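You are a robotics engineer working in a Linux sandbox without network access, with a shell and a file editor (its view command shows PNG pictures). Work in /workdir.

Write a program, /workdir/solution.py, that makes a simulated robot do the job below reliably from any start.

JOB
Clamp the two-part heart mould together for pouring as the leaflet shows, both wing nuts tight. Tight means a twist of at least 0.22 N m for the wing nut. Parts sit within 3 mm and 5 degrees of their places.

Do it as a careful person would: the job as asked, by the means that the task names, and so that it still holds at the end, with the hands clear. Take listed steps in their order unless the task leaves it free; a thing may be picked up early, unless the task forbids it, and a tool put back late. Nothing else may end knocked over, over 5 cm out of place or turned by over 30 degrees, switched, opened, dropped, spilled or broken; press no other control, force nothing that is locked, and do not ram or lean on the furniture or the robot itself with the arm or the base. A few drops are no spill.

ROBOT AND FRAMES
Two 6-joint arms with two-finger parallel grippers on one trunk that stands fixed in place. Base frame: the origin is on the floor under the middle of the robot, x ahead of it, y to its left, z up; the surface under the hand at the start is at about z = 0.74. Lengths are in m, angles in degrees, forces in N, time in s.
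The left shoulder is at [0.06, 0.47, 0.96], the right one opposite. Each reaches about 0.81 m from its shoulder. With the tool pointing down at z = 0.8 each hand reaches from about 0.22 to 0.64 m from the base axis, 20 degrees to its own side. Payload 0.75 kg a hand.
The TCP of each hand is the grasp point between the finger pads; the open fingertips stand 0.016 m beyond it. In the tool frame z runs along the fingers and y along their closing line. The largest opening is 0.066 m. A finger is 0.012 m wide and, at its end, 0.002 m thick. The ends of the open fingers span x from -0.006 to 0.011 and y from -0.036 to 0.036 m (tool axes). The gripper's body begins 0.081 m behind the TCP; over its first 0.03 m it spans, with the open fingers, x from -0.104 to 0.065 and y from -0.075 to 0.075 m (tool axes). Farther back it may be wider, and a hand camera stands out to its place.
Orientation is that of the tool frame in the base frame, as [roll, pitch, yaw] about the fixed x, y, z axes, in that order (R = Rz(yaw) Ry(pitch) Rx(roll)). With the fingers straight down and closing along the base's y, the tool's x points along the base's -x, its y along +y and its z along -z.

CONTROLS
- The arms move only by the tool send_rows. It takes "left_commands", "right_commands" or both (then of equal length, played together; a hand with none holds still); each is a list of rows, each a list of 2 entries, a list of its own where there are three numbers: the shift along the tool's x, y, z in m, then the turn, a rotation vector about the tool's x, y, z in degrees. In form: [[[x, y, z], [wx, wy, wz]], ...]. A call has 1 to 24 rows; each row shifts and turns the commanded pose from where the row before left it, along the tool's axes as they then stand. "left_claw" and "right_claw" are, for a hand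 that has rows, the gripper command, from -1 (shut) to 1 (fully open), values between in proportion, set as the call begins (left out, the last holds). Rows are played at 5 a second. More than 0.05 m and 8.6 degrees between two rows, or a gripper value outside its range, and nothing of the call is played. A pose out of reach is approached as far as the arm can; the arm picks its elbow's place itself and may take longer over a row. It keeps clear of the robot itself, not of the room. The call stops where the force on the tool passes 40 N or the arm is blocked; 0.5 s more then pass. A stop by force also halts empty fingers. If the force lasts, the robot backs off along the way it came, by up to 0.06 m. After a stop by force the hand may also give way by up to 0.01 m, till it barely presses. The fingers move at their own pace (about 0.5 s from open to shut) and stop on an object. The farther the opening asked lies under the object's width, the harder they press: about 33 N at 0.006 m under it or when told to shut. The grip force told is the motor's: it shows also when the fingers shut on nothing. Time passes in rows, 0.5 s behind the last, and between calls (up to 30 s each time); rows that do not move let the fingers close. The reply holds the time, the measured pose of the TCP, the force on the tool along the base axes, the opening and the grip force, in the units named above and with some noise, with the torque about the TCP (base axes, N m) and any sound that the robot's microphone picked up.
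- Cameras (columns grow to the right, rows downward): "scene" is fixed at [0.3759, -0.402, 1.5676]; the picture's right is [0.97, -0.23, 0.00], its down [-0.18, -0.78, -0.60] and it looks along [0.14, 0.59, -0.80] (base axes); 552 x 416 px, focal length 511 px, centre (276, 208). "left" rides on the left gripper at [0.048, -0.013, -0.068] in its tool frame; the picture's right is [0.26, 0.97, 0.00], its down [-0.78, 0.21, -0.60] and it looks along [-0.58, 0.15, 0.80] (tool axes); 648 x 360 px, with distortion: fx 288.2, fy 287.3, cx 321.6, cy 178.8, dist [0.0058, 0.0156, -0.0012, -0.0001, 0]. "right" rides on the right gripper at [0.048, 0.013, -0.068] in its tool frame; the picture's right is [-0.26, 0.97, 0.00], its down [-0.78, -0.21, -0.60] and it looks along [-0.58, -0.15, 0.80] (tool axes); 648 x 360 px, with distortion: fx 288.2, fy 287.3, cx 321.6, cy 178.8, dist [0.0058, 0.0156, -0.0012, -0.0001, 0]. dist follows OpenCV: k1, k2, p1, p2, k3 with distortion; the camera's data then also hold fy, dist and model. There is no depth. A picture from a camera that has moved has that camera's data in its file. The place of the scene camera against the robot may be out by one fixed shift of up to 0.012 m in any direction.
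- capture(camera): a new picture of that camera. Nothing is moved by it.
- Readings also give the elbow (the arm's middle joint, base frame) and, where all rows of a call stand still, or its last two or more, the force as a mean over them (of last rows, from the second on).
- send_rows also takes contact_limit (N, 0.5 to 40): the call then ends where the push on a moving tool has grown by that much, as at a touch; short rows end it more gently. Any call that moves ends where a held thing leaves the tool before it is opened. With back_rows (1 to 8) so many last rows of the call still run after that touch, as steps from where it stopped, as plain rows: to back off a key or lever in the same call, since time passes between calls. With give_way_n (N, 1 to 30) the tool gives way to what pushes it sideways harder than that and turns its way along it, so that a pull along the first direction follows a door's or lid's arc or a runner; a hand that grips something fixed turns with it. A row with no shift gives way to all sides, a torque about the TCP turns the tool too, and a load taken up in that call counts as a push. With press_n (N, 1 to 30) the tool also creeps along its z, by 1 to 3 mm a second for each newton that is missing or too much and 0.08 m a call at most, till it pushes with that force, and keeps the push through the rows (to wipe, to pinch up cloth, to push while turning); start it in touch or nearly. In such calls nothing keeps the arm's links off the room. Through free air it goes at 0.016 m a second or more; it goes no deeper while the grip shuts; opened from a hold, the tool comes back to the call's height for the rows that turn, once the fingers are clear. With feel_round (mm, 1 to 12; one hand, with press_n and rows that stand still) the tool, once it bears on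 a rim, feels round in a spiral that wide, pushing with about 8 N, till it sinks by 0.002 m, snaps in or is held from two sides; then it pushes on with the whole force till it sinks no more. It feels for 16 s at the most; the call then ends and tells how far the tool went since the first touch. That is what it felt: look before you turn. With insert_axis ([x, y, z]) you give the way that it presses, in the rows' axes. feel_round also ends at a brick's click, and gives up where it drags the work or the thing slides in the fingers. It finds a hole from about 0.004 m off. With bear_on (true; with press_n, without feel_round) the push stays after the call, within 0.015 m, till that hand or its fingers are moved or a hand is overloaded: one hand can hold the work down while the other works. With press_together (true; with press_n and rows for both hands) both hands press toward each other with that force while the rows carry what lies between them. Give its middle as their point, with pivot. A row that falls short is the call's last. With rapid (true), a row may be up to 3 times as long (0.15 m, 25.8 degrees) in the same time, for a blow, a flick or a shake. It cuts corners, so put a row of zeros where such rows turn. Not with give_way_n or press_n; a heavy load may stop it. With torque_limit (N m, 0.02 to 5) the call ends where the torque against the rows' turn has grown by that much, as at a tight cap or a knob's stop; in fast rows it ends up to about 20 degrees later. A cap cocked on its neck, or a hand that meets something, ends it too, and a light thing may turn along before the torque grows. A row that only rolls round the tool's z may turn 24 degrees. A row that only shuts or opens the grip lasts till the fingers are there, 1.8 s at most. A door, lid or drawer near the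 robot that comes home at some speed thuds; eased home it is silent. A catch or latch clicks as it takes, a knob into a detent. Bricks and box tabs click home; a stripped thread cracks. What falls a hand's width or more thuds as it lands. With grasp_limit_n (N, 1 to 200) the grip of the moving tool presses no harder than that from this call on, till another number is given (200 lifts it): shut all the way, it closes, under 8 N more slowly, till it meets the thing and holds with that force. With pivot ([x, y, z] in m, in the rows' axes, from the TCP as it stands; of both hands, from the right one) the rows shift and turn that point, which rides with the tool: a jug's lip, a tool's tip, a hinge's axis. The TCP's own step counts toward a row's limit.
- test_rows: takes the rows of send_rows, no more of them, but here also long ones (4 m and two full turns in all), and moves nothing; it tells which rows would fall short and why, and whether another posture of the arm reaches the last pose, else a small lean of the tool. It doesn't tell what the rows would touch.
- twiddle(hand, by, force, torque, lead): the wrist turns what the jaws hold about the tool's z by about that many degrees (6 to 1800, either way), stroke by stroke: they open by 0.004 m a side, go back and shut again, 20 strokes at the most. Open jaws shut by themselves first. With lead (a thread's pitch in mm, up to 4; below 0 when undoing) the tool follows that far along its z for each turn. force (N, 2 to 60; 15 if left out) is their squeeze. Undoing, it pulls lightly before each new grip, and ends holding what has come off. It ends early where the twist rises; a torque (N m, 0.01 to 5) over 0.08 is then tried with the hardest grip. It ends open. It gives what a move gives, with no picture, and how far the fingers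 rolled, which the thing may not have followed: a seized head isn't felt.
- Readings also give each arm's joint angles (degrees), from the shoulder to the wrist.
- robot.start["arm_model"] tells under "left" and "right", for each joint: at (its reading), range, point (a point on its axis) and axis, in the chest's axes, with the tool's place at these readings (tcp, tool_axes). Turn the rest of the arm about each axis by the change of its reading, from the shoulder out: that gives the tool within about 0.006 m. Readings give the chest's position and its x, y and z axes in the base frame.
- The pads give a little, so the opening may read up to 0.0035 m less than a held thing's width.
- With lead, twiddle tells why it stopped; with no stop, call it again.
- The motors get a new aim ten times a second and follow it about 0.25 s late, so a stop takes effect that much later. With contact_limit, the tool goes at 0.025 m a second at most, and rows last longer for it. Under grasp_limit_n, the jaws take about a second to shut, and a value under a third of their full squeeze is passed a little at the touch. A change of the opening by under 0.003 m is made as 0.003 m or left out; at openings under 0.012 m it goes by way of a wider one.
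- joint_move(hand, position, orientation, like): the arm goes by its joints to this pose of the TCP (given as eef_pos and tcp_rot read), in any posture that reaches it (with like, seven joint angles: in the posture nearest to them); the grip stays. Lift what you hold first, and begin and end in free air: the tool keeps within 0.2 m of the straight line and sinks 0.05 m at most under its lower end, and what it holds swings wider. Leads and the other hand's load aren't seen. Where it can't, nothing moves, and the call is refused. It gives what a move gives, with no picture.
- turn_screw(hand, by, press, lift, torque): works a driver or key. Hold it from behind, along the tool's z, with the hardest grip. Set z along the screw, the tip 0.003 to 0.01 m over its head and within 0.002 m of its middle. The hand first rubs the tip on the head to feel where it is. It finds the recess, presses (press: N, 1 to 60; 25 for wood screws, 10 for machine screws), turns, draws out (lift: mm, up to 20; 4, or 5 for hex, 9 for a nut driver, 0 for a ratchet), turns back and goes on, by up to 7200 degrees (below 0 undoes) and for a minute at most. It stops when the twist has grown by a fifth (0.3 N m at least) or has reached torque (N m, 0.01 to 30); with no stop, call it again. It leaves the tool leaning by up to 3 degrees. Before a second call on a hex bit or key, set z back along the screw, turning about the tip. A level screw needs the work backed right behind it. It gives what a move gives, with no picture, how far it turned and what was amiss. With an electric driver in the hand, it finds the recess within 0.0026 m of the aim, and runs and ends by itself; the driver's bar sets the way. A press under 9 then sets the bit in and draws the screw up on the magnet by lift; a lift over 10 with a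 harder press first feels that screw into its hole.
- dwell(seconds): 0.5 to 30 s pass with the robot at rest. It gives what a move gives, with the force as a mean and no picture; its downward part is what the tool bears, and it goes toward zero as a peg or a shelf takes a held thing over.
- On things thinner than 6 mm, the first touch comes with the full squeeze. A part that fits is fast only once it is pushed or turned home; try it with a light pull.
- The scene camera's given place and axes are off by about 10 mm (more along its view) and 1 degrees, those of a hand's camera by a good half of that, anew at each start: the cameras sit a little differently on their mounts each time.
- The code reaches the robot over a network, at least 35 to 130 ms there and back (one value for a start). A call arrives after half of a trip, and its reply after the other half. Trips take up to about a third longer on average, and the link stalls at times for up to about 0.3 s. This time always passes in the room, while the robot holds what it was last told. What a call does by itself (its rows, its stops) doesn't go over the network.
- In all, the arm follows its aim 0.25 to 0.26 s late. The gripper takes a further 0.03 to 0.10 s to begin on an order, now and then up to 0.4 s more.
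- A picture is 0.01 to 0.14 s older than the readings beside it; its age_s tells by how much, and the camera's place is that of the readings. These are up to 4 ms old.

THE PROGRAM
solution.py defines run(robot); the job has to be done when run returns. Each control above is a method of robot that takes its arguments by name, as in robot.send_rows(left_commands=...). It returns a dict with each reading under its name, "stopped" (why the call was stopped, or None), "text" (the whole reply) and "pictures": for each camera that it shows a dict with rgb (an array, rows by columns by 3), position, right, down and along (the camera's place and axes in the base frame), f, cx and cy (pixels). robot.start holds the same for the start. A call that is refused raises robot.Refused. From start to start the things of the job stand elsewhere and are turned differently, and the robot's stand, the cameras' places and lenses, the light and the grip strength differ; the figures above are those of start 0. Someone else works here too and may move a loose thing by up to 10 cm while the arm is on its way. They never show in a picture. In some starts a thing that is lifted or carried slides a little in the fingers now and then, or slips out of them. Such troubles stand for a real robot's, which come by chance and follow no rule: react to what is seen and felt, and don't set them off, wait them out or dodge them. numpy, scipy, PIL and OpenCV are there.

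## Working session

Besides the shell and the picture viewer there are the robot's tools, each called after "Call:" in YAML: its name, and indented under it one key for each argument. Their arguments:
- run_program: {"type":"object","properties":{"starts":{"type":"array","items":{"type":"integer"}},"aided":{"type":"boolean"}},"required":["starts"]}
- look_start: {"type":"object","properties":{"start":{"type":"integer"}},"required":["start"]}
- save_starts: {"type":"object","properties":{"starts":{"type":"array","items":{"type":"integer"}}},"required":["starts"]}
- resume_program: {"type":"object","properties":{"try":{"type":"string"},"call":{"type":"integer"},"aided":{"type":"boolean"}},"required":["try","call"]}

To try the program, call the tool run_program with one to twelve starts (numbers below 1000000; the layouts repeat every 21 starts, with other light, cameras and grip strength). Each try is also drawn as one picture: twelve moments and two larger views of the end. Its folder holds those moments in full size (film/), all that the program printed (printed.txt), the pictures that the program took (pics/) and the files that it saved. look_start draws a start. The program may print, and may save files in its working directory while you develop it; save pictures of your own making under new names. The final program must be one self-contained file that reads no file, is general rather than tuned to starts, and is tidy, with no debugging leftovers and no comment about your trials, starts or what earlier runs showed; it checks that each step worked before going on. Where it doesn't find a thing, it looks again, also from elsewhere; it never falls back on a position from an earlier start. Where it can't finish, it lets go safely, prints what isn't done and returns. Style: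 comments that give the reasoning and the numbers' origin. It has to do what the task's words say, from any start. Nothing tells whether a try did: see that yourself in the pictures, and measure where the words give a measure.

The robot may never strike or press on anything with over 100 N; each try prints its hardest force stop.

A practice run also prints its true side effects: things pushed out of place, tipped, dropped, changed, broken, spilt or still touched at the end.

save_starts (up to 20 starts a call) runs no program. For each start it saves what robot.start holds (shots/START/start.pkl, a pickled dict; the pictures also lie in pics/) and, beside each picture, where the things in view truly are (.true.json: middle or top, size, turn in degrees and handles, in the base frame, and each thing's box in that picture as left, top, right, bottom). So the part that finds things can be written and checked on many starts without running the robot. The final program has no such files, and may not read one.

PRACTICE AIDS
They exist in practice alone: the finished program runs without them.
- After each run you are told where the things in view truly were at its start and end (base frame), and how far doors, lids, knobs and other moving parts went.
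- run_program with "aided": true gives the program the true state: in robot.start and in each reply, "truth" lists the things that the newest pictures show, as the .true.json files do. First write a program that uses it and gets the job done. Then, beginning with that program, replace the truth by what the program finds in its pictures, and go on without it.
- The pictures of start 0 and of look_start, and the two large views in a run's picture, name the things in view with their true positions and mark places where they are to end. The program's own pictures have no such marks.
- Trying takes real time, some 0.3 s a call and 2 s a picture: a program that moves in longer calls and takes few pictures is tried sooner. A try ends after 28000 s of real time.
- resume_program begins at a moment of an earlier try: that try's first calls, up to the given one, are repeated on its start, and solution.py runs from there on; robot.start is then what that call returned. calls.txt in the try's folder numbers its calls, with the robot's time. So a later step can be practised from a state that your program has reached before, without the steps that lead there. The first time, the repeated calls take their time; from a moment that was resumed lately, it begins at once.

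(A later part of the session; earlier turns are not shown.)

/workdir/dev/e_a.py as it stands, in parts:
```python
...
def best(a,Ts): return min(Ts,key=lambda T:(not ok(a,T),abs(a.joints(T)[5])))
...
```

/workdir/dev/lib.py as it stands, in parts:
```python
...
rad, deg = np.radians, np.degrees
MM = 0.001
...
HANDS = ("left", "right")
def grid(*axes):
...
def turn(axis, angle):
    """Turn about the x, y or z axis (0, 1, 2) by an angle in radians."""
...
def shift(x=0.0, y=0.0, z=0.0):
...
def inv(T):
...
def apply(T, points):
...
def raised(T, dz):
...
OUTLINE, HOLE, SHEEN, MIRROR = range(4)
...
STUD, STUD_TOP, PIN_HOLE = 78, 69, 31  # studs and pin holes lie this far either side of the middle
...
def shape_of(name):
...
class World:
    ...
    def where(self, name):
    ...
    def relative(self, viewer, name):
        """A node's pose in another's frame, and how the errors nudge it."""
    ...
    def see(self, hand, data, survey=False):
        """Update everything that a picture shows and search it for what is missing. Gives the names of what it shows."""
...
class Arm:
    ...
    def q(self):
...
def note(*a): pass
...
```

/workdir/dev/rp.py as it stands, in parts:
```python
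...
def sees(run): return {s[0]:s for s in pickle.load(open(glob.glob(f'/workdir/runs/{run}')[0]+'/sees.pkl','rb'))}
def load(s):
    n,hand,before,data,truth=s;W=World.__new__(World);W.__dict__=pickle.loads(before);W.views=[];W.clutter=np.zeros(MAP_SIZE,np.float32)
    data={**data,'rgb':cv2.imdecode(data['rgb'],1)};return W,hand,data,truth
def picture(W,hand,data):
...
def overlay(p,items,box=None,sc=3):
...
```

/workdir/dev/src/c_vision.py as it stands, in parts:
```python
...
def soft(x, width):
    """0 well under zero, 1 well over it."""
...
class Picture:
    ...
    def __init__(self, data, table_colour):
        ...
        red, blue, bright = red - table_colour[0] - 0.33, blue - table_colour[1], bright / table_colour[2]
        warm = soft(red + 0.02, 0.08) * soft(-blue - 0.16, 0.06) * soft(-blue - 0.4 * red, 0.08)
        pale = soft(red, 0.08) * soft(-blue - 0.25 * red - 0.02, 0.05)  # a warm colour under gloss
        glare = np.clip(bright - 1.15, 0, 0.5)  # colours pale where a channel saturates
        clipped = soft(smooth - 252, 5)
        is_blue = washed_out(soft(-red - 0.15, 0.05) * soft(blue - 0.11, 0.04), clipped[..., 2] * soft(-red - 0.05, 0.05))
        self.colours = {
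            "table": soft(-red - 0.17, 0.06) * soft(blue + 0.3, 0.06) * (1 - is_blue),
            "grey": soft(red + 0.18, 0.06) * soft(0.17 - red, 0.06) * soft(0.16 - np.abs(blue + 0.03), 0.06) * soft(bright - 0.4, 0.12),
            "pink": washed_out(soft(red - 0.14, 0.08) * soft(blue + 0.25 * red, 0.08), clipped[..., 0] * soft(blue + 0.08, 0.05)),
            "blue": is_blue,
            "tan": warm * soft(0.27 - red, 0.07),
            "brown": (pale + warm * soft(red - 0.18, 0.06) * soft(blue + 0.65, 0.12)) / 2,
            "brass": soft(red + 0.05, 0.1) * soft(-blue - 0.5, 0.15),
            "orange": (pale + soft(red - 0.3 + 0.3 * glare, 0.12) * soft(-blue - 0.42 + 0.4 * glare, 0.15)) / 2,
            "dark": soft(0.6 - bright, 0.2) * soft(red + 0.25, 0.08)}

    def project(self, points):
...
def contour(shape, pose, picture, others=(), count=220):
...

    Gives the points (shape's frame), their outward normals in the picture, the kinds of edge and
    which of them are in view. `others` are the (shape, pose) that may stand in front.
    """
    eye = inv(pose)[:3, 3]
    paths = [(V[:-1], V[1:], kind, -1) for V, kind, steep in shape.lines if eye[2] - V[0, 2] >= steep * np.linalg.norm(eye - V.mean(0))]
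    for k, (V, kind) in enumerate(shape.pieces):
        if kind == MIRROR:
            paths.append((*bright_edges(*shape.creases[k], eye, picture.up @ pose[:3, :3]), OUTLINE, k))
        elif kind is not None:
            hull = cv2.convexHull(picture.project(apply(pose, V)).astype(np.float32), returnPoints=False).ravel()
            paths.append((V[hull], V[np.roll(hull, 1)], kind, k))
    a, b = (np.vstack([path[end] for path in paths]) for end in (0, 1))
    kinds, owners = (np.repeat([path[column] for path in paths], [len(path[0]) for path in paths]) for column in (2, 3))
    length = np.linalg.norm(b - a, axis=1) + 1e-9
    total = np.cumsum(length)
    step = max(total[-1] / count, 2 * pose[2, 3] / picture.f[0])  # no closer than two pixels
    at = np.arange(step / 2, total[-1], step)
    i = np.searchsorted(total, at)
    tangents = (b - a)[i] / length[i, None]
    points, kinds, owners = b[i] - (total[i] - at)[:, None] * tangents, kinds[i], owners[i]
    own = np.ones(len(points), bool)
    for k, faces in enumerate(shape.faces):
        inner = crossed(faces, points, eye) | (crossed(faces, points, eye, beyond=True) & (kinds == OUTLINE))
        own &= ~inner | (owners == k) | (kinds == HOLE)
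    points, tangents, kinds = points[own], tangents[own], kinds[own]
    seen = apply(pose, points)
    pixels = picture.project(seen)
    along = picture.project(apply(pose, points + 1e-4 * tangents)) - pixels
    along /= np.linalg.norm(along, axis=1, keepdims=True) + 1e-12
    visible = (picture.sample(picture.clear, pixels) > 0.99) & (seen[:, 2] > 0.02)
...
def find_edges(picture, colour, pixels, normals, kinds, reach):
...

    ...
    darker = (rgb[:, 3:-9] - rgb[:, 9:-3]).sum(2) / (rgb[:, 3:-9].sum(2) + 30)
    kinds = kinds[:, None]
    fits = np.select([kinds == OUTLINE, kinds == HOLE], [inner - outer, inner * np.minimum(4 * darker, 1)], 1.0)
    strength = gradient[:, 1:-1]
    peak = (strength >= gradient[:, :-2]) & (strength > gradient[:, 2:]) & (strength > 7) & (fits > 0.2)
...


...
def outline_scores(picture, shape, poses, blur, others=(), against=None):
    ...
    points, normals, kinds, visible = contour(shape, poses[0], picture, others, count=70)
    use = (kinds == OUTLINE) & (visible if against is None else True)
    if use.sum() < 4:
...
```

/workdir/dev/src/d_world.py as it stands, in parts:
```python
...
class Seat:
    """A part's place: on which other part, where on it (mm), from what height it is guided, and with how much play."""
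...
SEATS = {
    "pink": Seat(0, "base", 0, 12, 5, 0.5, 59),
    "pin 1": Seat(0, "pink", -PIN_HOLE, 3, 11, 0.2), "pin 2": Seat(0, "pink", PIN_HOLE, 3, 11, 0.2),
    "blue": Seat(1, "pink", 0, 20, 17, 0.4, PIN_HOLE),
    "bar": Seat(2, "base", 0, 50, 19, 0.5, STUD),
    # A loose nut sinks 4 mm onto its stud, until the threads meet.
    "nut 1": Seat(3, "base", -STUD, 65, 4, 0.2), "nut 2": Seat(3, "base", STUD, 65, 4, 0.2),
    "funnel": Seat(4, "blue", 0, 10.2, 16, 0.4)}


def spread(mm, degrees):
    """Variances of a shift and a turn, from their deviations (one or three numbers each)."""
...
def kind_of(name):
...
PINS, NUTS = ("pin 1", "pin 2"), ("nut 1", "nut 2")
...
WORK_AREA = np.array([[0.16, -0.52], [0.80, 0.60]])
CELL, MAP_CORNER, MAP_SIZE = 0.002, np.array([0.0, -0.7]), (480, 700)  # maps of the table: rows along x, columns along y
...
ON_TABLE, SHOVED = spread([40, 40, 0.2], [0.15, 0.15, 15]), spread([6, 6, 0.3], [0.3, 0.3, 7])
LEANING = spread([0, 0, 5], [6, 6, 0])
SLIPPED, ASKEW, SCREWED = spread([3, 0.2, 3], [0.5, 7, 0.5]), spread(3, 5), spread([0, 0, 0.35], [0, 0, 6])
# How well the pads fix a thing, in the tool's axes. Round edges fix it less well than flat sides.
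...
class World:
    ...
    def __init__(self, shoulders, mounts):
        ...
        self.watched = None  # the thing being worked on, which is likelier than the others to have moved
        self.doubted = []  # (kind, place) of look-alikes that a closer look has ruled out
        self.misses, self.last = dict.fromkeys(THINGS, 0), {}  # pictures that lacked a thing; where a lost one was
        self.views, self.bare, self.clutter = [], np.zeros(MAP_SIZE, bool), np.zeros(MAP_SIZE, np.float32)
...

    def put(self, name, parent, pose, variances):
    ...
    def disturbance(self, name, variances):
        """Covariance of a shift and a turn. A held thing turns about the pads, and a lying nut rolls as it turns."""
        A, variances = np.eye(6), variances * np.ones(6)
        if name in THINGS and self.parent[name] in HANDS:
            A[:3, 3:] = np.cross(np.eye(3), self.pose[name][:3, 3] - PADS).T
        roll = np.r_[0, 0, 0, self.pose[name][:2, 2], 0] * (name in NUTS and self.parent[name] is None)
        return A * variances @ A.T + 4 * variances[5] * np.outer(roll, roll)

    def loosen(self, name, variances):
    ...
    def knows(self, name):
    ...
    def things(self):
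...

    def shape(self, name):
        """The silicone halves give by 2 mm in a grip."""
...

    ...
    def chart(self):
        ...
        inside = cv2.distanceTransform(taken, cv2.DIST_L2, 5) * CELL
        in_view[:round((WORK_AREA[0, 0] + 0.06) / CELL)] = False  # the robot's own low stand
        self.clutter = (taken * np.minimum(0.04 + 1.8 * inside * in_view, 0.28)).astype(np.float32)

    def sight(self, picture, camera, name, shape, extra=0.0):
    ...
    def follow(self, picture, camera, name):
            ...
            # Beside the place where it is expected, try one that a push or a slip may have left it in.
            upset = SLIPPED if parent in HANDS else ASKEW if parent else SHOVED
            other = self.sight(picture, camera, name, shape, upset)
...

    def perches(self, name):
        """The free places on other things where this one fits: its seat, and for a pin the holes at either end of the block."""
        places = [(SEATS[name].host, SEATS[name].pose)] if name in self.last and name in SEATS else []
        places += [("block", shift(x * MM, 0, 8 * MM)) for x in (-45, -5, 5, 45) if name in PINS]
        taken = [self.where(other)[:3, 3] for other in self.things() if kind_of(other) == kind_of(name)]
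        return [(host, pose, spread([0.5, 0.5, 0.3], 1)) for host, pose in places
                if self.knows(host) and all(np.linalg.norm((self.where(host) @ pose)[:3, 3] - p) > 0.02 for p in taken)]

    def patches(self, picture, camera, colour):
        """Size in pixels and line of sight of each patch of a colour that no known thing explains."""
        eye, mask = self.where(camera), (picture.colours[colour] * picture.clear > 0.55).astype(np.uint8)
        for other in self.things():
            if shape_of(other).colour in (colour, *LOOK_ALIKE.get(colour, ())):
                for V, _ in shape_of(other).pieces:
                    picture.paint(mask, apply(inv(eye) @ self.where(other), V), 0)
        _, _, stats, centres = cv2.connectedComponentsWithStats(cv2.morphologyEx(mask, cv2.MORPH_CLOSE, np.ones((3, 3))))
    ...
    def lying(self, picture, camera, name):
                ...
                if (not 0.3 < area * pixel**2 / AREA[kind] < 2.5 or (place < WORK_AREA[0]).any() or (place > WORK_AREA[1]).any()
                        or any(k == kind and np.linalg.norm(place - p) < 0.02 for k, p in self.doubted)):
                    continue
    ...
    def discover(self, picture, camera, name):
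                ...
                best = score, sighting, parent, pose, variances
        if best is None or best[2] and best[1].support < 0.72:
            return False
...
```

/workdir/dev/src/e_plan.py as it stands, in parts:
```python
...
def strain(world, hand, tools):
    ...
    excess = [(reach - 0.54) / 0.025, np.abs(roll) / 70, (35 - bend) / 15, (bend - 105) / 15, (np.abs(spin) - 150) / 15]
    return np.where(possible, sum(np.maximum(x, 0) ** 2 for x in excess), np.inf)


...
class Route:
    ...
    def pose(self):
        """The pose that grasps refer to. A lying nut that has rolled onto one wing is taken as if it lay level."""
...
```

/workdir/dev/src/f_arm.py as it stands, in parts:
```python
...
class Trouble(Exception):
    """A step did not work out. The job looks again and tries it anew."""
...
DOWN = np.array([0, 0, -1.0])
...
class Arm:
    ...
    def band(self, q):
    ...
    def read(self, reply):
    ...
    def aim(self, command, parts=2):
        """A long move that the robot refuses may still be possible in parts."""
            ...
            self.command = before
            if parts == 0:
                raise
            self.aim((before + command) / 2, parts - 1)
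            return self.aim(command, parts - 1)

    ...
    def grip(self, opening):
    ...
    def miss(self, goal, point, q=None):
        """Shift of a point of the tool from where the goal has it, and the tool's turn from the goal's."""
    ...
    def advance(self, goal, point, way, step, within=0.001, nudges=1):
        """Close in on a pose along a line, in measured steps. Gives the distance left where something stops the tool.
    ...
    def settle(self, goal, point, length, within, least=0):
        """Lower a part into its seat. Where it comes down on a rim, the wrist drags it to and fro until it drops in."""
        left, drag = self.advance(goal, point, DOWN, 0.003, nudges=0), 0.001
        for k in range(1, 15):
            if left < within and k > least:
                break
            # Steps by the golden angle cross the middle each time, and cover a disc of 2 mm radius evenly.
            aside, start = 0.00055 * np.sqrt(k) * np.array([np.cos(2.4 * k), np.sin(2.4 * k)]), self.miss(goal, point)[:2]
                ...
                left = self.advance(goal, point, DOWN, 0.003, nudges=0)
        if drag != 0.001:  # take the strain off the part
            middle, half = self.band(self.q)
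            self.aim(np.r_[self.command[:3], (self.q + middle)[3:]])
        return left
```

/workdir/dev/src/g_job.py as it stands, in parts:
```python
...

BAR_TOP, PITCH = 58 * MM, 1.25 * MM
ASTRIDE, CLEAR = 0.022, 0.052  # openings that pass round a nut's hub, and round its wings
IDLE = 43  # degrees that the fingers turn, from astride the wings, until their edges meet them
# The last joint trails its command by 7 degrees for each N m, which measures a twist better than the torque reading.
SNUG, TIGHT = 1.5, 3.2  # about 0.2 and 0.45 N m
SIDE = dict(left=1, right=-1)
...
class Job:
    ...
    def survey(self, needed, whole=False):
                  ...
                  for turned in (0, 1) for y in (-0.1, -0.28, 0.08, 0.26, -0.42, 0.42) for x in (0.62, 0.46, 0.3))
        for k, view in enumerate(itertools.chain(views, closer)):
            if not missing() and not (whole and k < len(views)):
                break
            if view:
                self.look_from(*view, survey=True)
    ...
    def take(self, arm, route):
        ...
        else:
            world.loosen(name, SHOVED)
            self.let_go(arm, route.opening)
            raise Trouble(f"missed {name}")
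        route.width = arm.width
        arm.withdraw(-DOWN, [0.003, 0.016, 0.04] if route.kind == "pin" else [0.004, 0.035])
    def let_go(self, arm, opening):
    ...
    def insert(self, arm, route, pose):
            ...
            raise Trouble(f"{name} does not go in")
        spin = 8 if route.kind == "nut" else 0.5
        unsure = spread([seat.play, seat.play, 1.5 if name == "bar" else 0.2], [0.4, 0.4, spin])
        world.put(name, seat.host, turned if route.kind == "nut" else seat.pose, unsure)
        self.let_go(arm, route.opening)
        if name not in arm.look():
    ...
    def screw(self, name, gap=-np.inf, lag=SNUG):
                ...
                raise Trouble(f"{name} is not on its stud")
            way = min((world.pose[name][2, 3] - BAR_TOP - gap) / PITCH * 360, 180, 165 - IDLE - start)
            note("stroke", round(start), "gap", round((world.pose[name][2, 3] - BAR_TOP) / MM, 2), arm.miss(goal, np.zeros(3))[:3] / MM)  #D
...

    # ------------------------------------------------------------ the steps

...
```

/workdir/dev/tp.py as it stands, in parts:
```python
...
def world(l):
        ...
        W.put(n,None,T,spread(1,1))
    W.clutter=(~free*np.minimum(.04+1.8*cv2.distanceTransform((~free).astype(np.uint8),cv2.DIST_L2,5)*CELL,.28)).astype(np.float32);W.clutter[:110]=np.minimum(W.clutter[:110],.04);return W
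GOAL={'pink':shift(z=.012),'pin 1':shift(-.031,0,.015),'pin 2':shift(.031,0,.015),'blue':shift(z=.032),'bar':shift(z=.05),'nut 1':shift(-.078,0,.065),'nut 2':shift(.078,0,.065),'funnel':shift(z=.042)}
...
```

View /workdir/view/a.png

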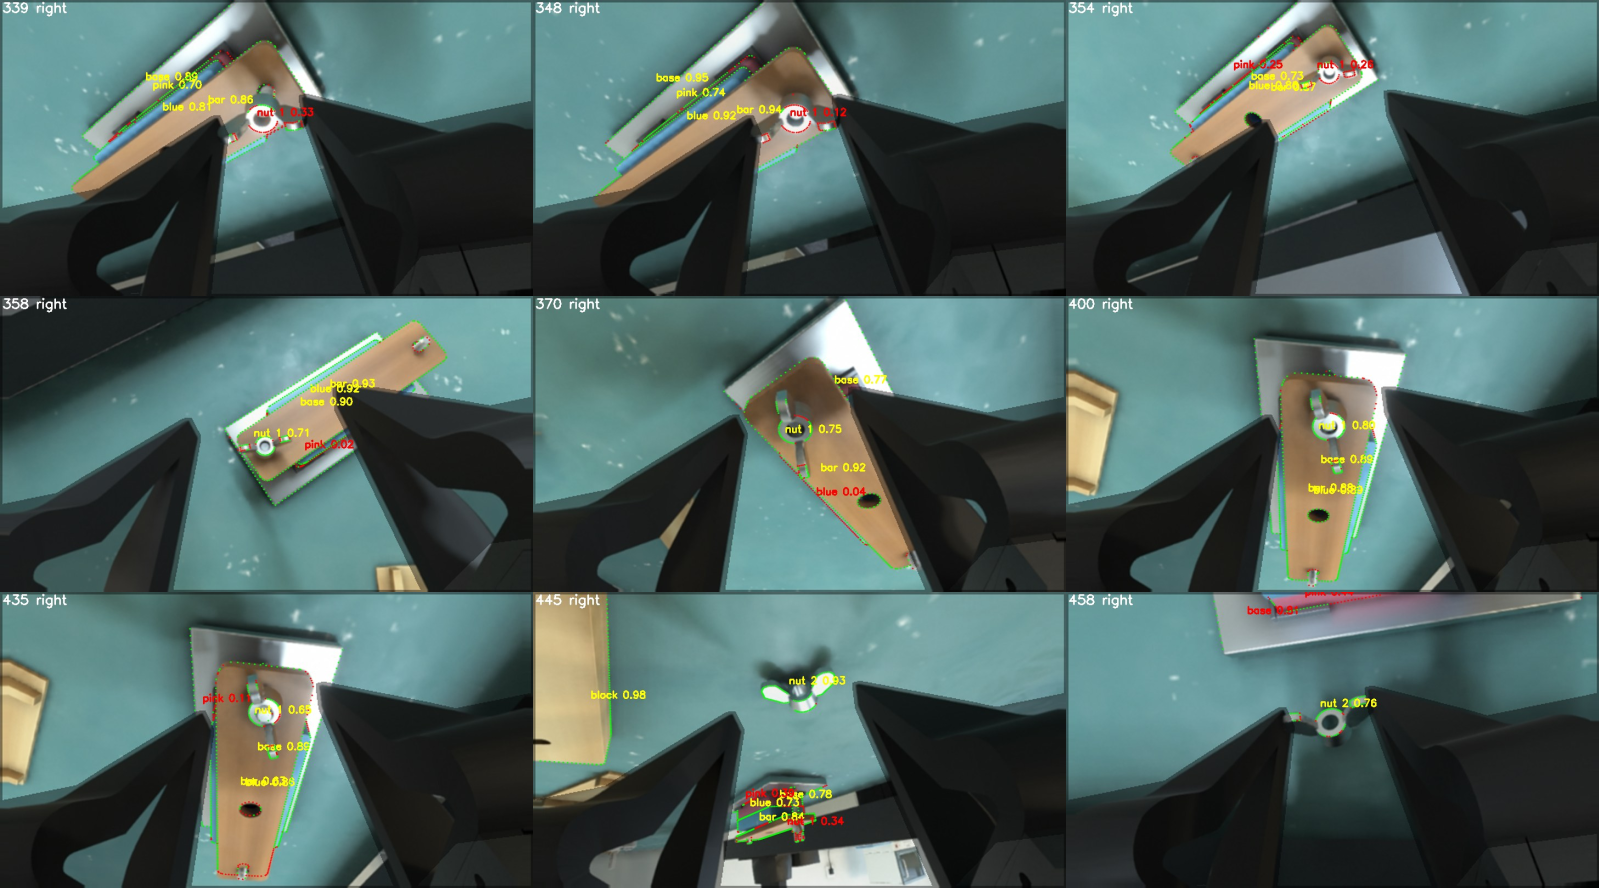

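```bash
cd /workdir/dev; cat > t1.py <<'E'
from rp import *
S=sees('033_start10');ims=[]
for n in (336,339,348,354,358,400):
    W,hand,data,truth=load(S[n]);W.see(hand,data);p=W.picture;T0=W.relative(hand+' camera','nut 1')[0]
    u=p.project(apply(T0,np.array([[0,0,.01]])))[0].astype(int);r=int(.027/T0[2,3]*288);box=(max(u[0]-r,0),max(u[1]-r,0),u[0]+r,u[1]+r)
    a=cv2.resize(overlay(p,[(shape_of('nut 1'),T0,(0,255,0))],box,4),(260,260),interpolation=cv2.INTER_AREA)
    g=cv2.resize((p.colours['grey'][box[1]:box[3],box[0]:box[2]]*255).astype(np.uint8),(260,260));ims.append(np.vstack([a,np.dstack([g]*3)]))
top=np.hstack(ims);ims=[]
S=sees('032_start5')
for n in (4,14):
    W,hand,data,truth=load(S[n]);W=load(S[20])[0].__class__.__new__(World);W.__dict__=load(S[20])[0].__dict__;W.q[hand]=load(S[n])[0].q[hand];p=picture(W,hand,data)
    im=p.rgb[...,::-1].clip(0,255).astype(np.uint8).copy();E=inv(W.where(hand+' camera'))
    for x,z,c in [(.14,.833,(0,0,255)),(.16,.833,(0,255,0)),(.18,.833,(255,0,0)),(.18,.74,(0,255,255))]:
        P=apply(E,grid([x],np.arange(-.6,.6,.01),[z]));P=P[P[:,2]>.02]
        for v in p.project(P): cv2.circle(im,tuple(np.clip(v,-999,999).astype(int).tolist()),1,c,-1)
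    ims.append(cv2.resize(im,(780,433)))
cv2.imwrite('/workdir/view/a.png',np.vstack([top,np.hstack(ims)]))
E
OMP_NUM_THREADS=1 python3 t1.py
```

```text
(no output)
```

View /workdir/view/a.png

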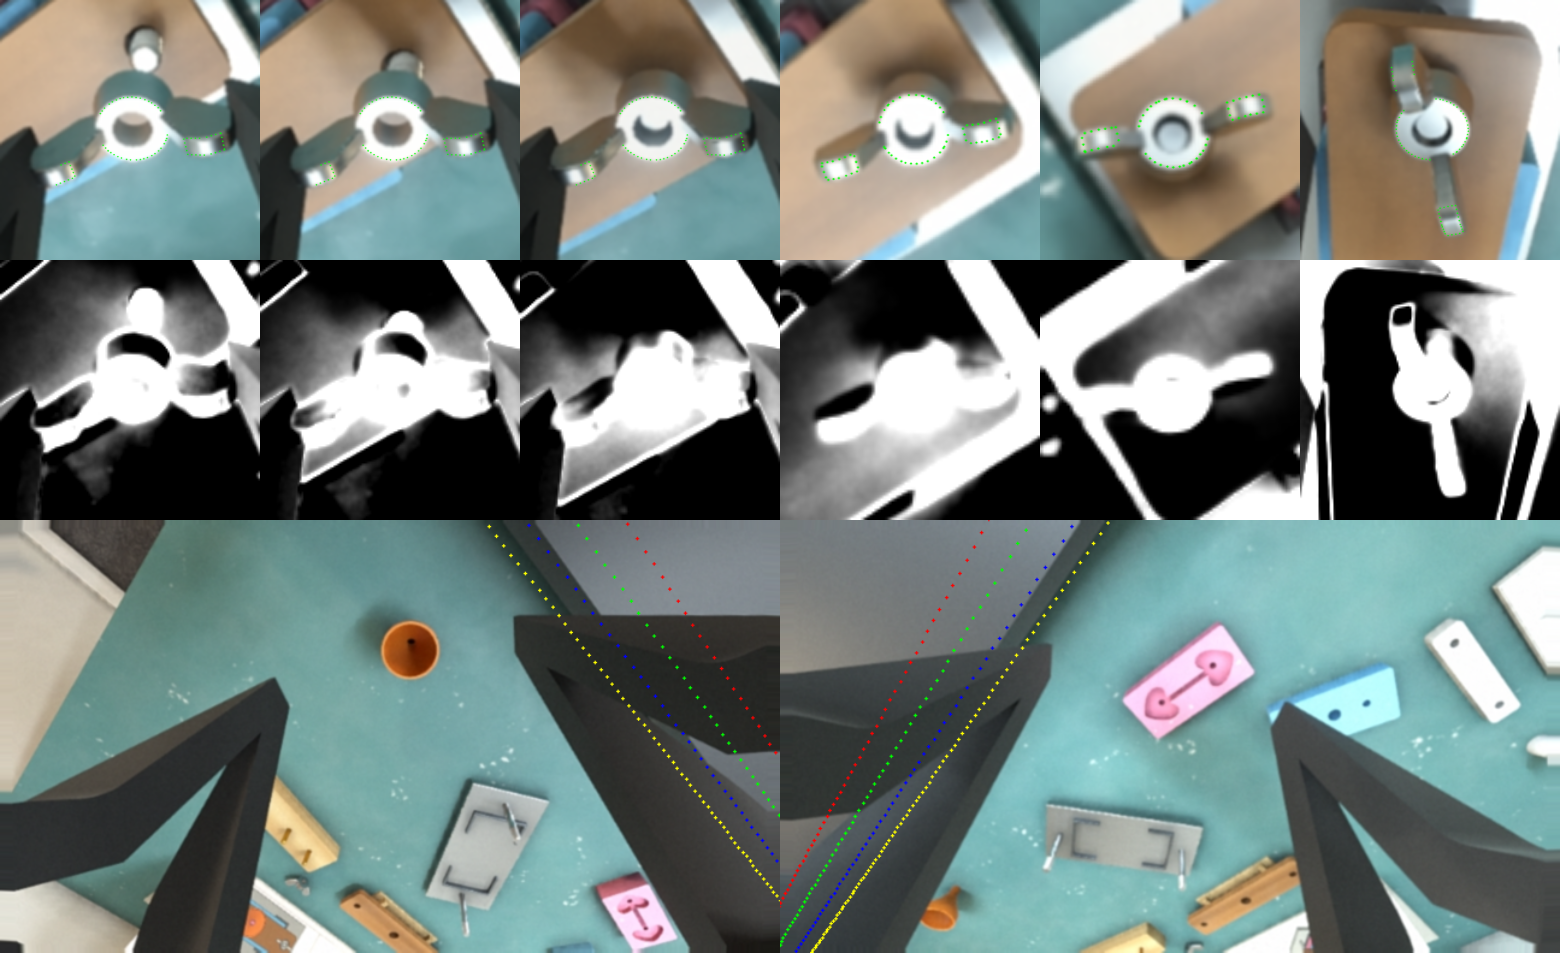

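```bash
cd /workdir/dev
python3 - <<'E'
p='src/c_vision.py';s=open(p).read()
s=s.replace('''            "grey": soft(red + 0.18, 0.06) * soft(0.17 - red, 0.06) * soft(0.16 - np.abs(blue + 0.03), 0.06) * soft(bright - 0.4, 0.12),
''','''            "grey": (soft(red + 0.18, 0.06) * soft(0.13 - red, 0.1) * soft(0.16 - np.abs(blue + 0.03), 0.06)
                     * soft(bright - 0.4, 0.12)),
''')
s=s.replace("picture.up @ pose[:3, :3]), OUTLINE, k))","picture.up @ pose[:3, :3]), kind, k))")
s=s.replace("beyond=True) & (kinds == OUTLINE))","beyond=True) & (kinds != SHEEN))")
s=s.replace('''    kinds = kinds[:, None]
    fits = np.select([kinds == OUTLINE, kinds == HOLE], [inner - outer, inner * np.minimum(4 * darker, 1)], 1.0)
''','''    ends, dims = inner - outer, inner * np.minimum(4 * darker, 1)
    fits = np.choose(kinds[:, None], [ends, dims, 1.0, np.maximum(ends, dims - 0.3)])
''')
s=s.replace("use = (kinds == OUTLINE) & (visible","use = np.isin(kinds, (OUTLINE, MIRROR)) & (visible")
open(p,'w').write(s)

p='src/d_world.py';s=open(p).read()
s=s.replace('''    "nut 1": Seat(3, "base", -STUD, 65, 4, 0.2), "nut 2": Seat(3, "base", STUD, 65, 4, 0.2),
    "funnel": Seat(4, "blue", 0, 10.2, 16, 0.4)}
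''','''    "nut 1": Seat(3, "base", -STUD, 65.35, 4, 0.2), "nut 2": Seat(3, "base", STUD, 65.35, 4, 0.2),
    "funnel": Seat(4, "blue", 0, 10.2, 16, 0.4)}
BAR_TOP, PITCH = 58 * MM, 1.25 * MM
''').replace("sinks 4 mm onto","sinks nearly 4 mm onto")
s=s.replace('''SLIPPED, ASKEW, SCREWED = spread([3, 0.2, 3], [0.5, 7, 0.5]), spread(3, 5), spread([0, 0, 0.35], [0, 0, 6])''',
'''SLIPPED, ASKEW, SPUN = spread([3, 0.2, 3], [0.5, 7, 0.5]), spread(3, 5), spread(0, [0, 0, 25])''')
s=s.replace('''        """Covariance of a shift and a turn. A held thing turns about the pads, and a lying nut rolls as it turns."""
''','''        """Covariance of a shift and a turn.

        A held thing turns about the pads. As a nut turns, it rolls on the table, or sinks on its stud.
        """
''')
s=s.replace('''        roll = np.r_[0, 0, 0, self.pose''','''        A[2, 5] += self.on_stud(name) * PITCH / (2 * np.pi)
        roll = np.r_[0, 0, 0, self.pose''')
s=s.replace('''    def shape(self, name):''','''    def on_stud(self, name):
        return name in NUTS and self.parent.get(name) == "base"

    def shape(self, name):''')
s=s.replace("upset = SLIPPED if parent in HANDS else ASKEW if parent else SHOVED","upset = SLIPPED if parent in HANDS else SPUN if self.on_stud(name) else ASKEW if parent else SHOVED")
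s=s.replace('''        self.doubted = []  # (kind, place) of look-alikes that a closer look has ruled out
''','''        self.doubted = []  # (kind, place) where a closer look has not shown a thing; twice rules the place out
        self.shunned = []  # (hand, joint angles) of postures that have led to trouble
''')
s=s.replace("or any(k == kind and np.linalg.norm(place - p) < 0.02 for k, p in self.doubted)):","or sum(k == kind and np.linalg.norm(place - p) < 0.02 for k, p in self.doubted) > 1):")
s=s.replace('''        in_view[:round((WORK_AREA[0, 0] + 0.06) / CELL)] = False  # the robot's own low stand
        self.clutter = (taken * np.minimum(0.04 + 1.8 * inside * in_view, 0.28)).astype(np.float32)
''','''        in_view[:round(0.22 / CELL)] = False
        self.clutter = (taken * np.minimum(0.04 + 1.8 * inside * in_view, 0.28)).astype(np.float32)
        self.clutter[:round(0.18 / CELL)] = 0.1  # the robot's own platform
''')
i,j=s.index('    def perches('),s.index('    def patches(')
s=s[:i]+'''    def perches(self, name):
        """The free places on other things where this one fits: (that thing, pose on it, variances)."""
        places, snug = [], spread([0.5, 0.5, 0.3], 1)
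        if name in PINS:  # the holes at either end of the block
            places += [("block", shift(x * MM, 0, 8 * MM), snug) for x in (-45, -5, 5, 45)]
        if name in NUTS and name in self.last:  # anywhere along its stud
            places += [("base", SEATS[name].pose @ shift(z=z * MM) @ turn(2, rad(yaw)), spread([0.4, 0.4, 1.5], [4 * (z > 0)] * 2 + [9]))
                       for z, yaw in grid([3, 0, -3, -6], np.arange(0, 180, 20))]
        elif name in SEATS and name in self.last:
            places += [(SEATS[name].host, SEATS[name].pose, snug)]
        taken = [self.where(other)[:3, 3] for other in self.things() if kind_of(other) == kind_of(name)]
        return [(host, pose, variances) for host, pose, variances in places
                if self.knows(host) and all(np.linalg.norm((self.where(host) @ pose)[:3, 3] - p) > 0.02 for p in taken)]

'''+s[j:]
s=s.replace('''        if best is None or best[2] and best[1].support < 0.72:''','''        if best is None or best[2] and best[1].support < (0.6 if name in NUTS else 0.72):''')
open(p,'w').write(s)

p='src/e_plan.py';s=open(p).read()
s=s.replace('''    return np.where(possible, sum(np.maximum(x, 0) ** 2 for x in excess), np.inf)
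''','''    shunned = sum(8 * np.exp(-(np.abs(q - other).max(-1) / rad(15)) ** 2) for h, other in world.shunned if h == hand)
    return np.where(possible, sum(np.maximum(x, 0) ** 2 for x in excess) + shunned, np.inf)
''')
open(p,'w').write(s)

p='src/f_arm.py';s=open(p).read()
s=s.replace('''            if parts == 0:
                raise
''','''            if parts == 0:
                self.world.shunned += [(self.hand, command)] * 3
                raise
''')
s=s.replace('''        left, drag = self.advance(goal, point, DOWN, 0.003, nudges=0), 0.001
        for k in range(1, 15):
            if left < within and k > least:
                break
''','''        left, drag, k = self.advance(goal, point, DOWN, 0.003, nudges=0), 0.001, 0
        while k < least or left > within and k < 14:
            k += 1
''').replace('''        if drag != 0.001:  # take the strain off the part
            middle, half = self.band(self.q)
            self.aim(np.r_[self.command[:3], (self.q + middle)[3:]])
''','''        if k:  # take the wrist's strain off the part
            self.aim(np.r_[self.command[:3], (self.q + self.band(self.q)[0])[3:]])
''')
open(p,'w').write(s)

p='src/g_job.py';s=open(p).read()
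s=s.replace('BAR_TOP, PITCH = 58 * MM, 1.25 * MM\n','')
s=s.replace('''        spin = 8 if route.kind == "nut" else 0.5
        unsure = spread([seat.play, seat.play, 1.5 if name == "bar" else 0.2], [0.4, 0.4, spin])
        world.put(name, seat.host, turned if route.kind == "nut" else seat.pose, unsure)
''','''        # Counting a nut's turns tells its height better than pictures do, so they aren't let change it.
        unsure = spread([seat.play, seat.play, dict(bar=1.5, nut=0).get(route.kind, 0.2)], [0.4, 0.4, 12 if name in NUTS else 0.5])
        world.put(name, seat.host, turned if name in NUTS else seat.pose, unsure)
''')
s=s.replace('''        for k, view in enumerate(itertools.chain(views, closer)):
''','''        for k, view in enumerate(itertools.chain(views, closer)):
            if k == len(views) + 18:
                world.doubted.clear()
''')
s=s.replace('''            world.loosen(name, SHOVED)
            self.let_go(arm, route.opening)
''','''            world.loosen(name, SHOVED)
            world.shunned.append((arm.hand, arm.q))
            self.let_go(arm, route.opening)
''')
i,j=s.index('            way = min((world.pose[name][2, 3] - BAR_TOP - gap)'),s.index('    # ------------------------------------------------------------ the steps')
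s=s[:i]+'''            height = world.pose[name][2, 3] - BAR_TOP
            way = min((height - gap) / PITCH * 360, 180, 165 - IDLE - start)
            note("stroke", round(start), "gap", round(height / MM, 2), arm.miss(goal, np.zeros(3))[:3] / MM)  #D
            if way < 40:
                break
            resists = self.stroke(arm, command, start + IDLE, start + IDLE + way, lag, height < 0.0015)
            turned = max(deg(arm.q[5]) - start - IDLE, 0)
            world.pose[name] = raised(world.pose[name], -PITCH * turned / 360) @ turn(2, -rad(turned))
            world.loosen(name, SPUN / 16)
            if not np.allclose(arm.command[:5], command[:5]) or resists:  # a stop has cleared the command
                arm.aim(np.r_[command[:5], arm.q[5] - rad(10)])
            if resists and height < 0.003:
                break
            if resists:
                raise Trouble(f"{name} binds on its way down")
            arm.grip(CLEAR)
        else:
            raise Trouble(f"{name} does not go down")
        self.let_go(arm, CLEAR)

    def stroke(self, arm, command, touch, end, lag, slowly):
        """One push of the wings, between two angles of the last joint. Gives whether they came to resist with that lag."""
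        # A stop acts 0.25 s late and the twist grows by 0.014 N m a degree, so a nut near its seat is turned slowly.
        ends = [touch - 15, *np.arange(touch + 85, end, 100), end] if slowly else [end]
        for k, angle in enumerate(ends):
            ran = arm.roll(angle - deg(arm.command[5]), ASTRIDE, 5 if k else 23, torque_limit=0.2)
            note("  rolled", ran, deg(arm.q[5]).round(1), deg(arm.command[5] - arm.q[5]).round(1), arm.width, arm.reply[arm.hand + "_ft_torque"])  #D
            if not ran:
                break
        if ran or "left the tool" in arm.reply["stopped"]:  # that stop comes from a wing sliding off a finger
            return False
        angle, idle = deg(arm.q[5]), 0
        while angle < 164 and idle < 4:
            angle += 5
            arm.aim(np.r_[command[:5], rad(angle)])
            trail = angle - deg(arm.q[5])
            note("  step", round(angle), round(trail, 1), arm.width, arm.reply[arm.hand + "_ft_torque"])  #D
            if trail > lag:
                return True
            idle += trail < 1.1
        return False

'''+s[j:]
s=s.replace("SNUG, TIGHT = 1.5, 3.2  # about 0.2 and 0.45 N m","SNUG, TIGHT = 1.5, 3.0  # about 0.2 and 0.4 N m")
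open(p,'w').write(s)
E
sed -i 's/W.clutter\[:110\]=np.minimum(W.clutter\[:110\],.04);return W/W.clutter[:110]=np.minimum(W.clutter[:110],.04);W.clutter[:90]=.1;return W/' tp.py
sed -i 's/W.views=\[\];/W.views=[];W.shunned=[];/' rp.py
./mk.py; cat > t1.py <<'E'
from rp import *
import sys
for run,name in [('033_start10','nut 1'),('033_start10','nut 2'),('032_start6','nut 1'),('032_start5','base'),('032_start6','base')]:
    S=sees(run);out=[]
    for n in sorted(S)[::1 if 'nut' in name else 2]:
        W,hand,data,truth=load(S[n]);W.see(hand,data);s=W.picture.sightings.get(name)
        if s and s.count>40: out.append(f'{n}:{s.support:.2f}')
    print(run,name,' '.join(out))
E
OMP_NUM_THREADS=1 python3 t1.py & OMP_NUM_THREADS=1 python3 tv.py | cut -c1-90 | grep -v "missing \[\]"; wait
```

```text
033_start10 nut 1 255:0.92 258:0.92 283:0.92 287:0.95 290:0.92 299:0.93 302:0.87 315:0.89 318:0.88 321:0.85 332:0.87 336:0.81 339:0.81 348:0.78 354:0.81 358:0.82 363:0.82 370:0.85 375:0.87 380:0.87 385:0.86 390:0.85 395:0.86 400:0.87 405:0.85 410:0.84 415:0.84 420:0.84 425:0.84 430:0.81 435:0.85 445:0.41 454:0.47
033_start10 nut 2 318:0.91 332:0.92 442:0.95 445:0.93 454:0.93 458:0.88 463:0.90 469:0.89 474:0.89
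032_start6 nut 1 7:0.99 10:0.93 28:0.88 35:0.95 363:0.90 366:0.93 375:0.82 378:0.93 388:0.93 391:0.93 397:0.65 401:0.96 407:0.94 411:0.93 417:0.93 421:0.94
032_start5 base 4:0.89 17:0.75 32:0.94 92:0.90 113:0.88 147:0.90 194:0.86 237:0.82 272:0.90 308:0.85 391:0.92
032_start6 base 4:0.91 10:0.87 32:0.93 39:0.84 87:0.91 112:0.93 141:0.90 154:0.89 186:0.79 209:0.90 222:0.70 250:0.89 265:0.86 316:0.87 358:0.90
030_start45 0.4s/pic missing ['funnel'] max [6.38 3.74 0.41 2.68 0.61] {'base': array([-2.
```

```bash
cd /workdir/dev; (OMP_NUM_THREADS=1 python3 tp.py 0 1 2 3 4 5 6 7 8 9 10 > p1.txt &  OMP_NUM_THREADS=1 python3 tp.py 11 12 13 14 15 16 17 18 19 20 > p2.txt; wait); cat p1.txt p2.txt | cut -c1-420
```

```text
0 51s bar:[13] L*[87.  3. 14.][-10.  -6.] 31°0.55>29°0.52(t0) L 0°0.36>0°0.54 | nut 2:[12] R*[11.  8.  6.][-12. -78.] 30°0.55>30°0.51(t90) R 30°0.51>27°0.53(t0) L 15°0.50>15°0.55
1 35s 
2 32s 
3 31s blue:[16] L*[10. -2. 24.][-7.  6.] 31°0.54>30°0.50(t0) R 30°0.54>30°0.56
4 25s bar:[14] R*[87. -3. 14.][10.  6.] 31°0.57>29°0.52(t0) R 0°0.35>0°0.47
5 42s bar:[15] L*[88.  3. 15.][-10.  -6.] 36°0.55>35°0.48(t0) R 15°0.55>15°0.54 | nut 1:[11] R*[-3.  8.  2.][-78.  12.] 35°0.56>35°0.51(t90) R 25°0.53>32°0.51(t0) R 0°0.40>0°0.52
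6 32s 
7 37s nut 1:[11] R*[-3. 11.  8.][  0. -90.] 20°0.54>20°0.50(t90) R 25°0.53>32°0.52(t0) R 20°0.48>20°0.55
8 35s bar:[15] L*[87.  3. 14.][-10.  -6.] 31°0.56>29°0.54(t0) R 10°0.38>10°0.56
9 31s 
10 28s 
11 37s bar: IMPOSSIBLE [(0.806, 16), (0.694, 87)] | nut 2:[11] R*[-3.  8.  2.][-78.  12.] 35°0.55>35°0.52(t90) R 25°0.44>32°0.50(t0) R 5°0.41>5°0.55
12 37s bar:[18] R*[89. -3. 14.][10.  6.] 40°0.57>39°0.39(t0) L 15°0.55>15°0.55
13 38s bar: IMPOSSIBLE [(0.795, 33), (0.713, 70)]
14 29s 
15 27s blue:[12] L*[27. -3. 18.][14.  0.] 36°0.56>36°0.52(t0) L 15°0.44>15°0.56 | bar:[13] R*[87. -3. 14.][10.  6.] 31°0.56>29°0.52(t0) R 0°0.35>0°0.52
16 44s bar:[14] L*[89.  2. 13.][-10.   0.] 40°0.56>40°0.50(t0) R 10°0.54>10°0.54 | nut 1:[11] R*[-2.  9.  4.][-78.  12.] 25°0.55>25°0.46(t90) R 25°0.45>32°0.50(t0) R 15°0.45>15°0.56
17 35s blue: IMPOSSIBLE [(0.673, 82), (0.919, 11)] | bar:[23] L*[-85.  -5.  19.][-28.   0.] 48°0.57>48°0.51(t0) R 15°0.52>15°0.55
18 36s 
19 29s bar:[15] R*[88. -3. 15.][10.  6.] 36°0.57>35°0.53(t0) R 0°0.36>0°0.47
20 41s bar:[15] L*[41.  5. 10.][-20.  -6.] 36°0.56>35°0.51(t0) L 0°0.36>0°0.54/workdir/dev/tp.py:35: RuntimeWarning: invalid value encountered in arccos
  txt+=f'(t{deg(np.arccos(rest[2,2])):.0f})';W.put(n,None,rest,spread(1,1))
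/workdir/dev/tp.py:35: RuntimeWarning: invalid value encountered in arccos
  txt+=f'(t{deg(np.arccos(rest[2,2])):.0f})';W.put(n,None,rest,spread(1,1))
```

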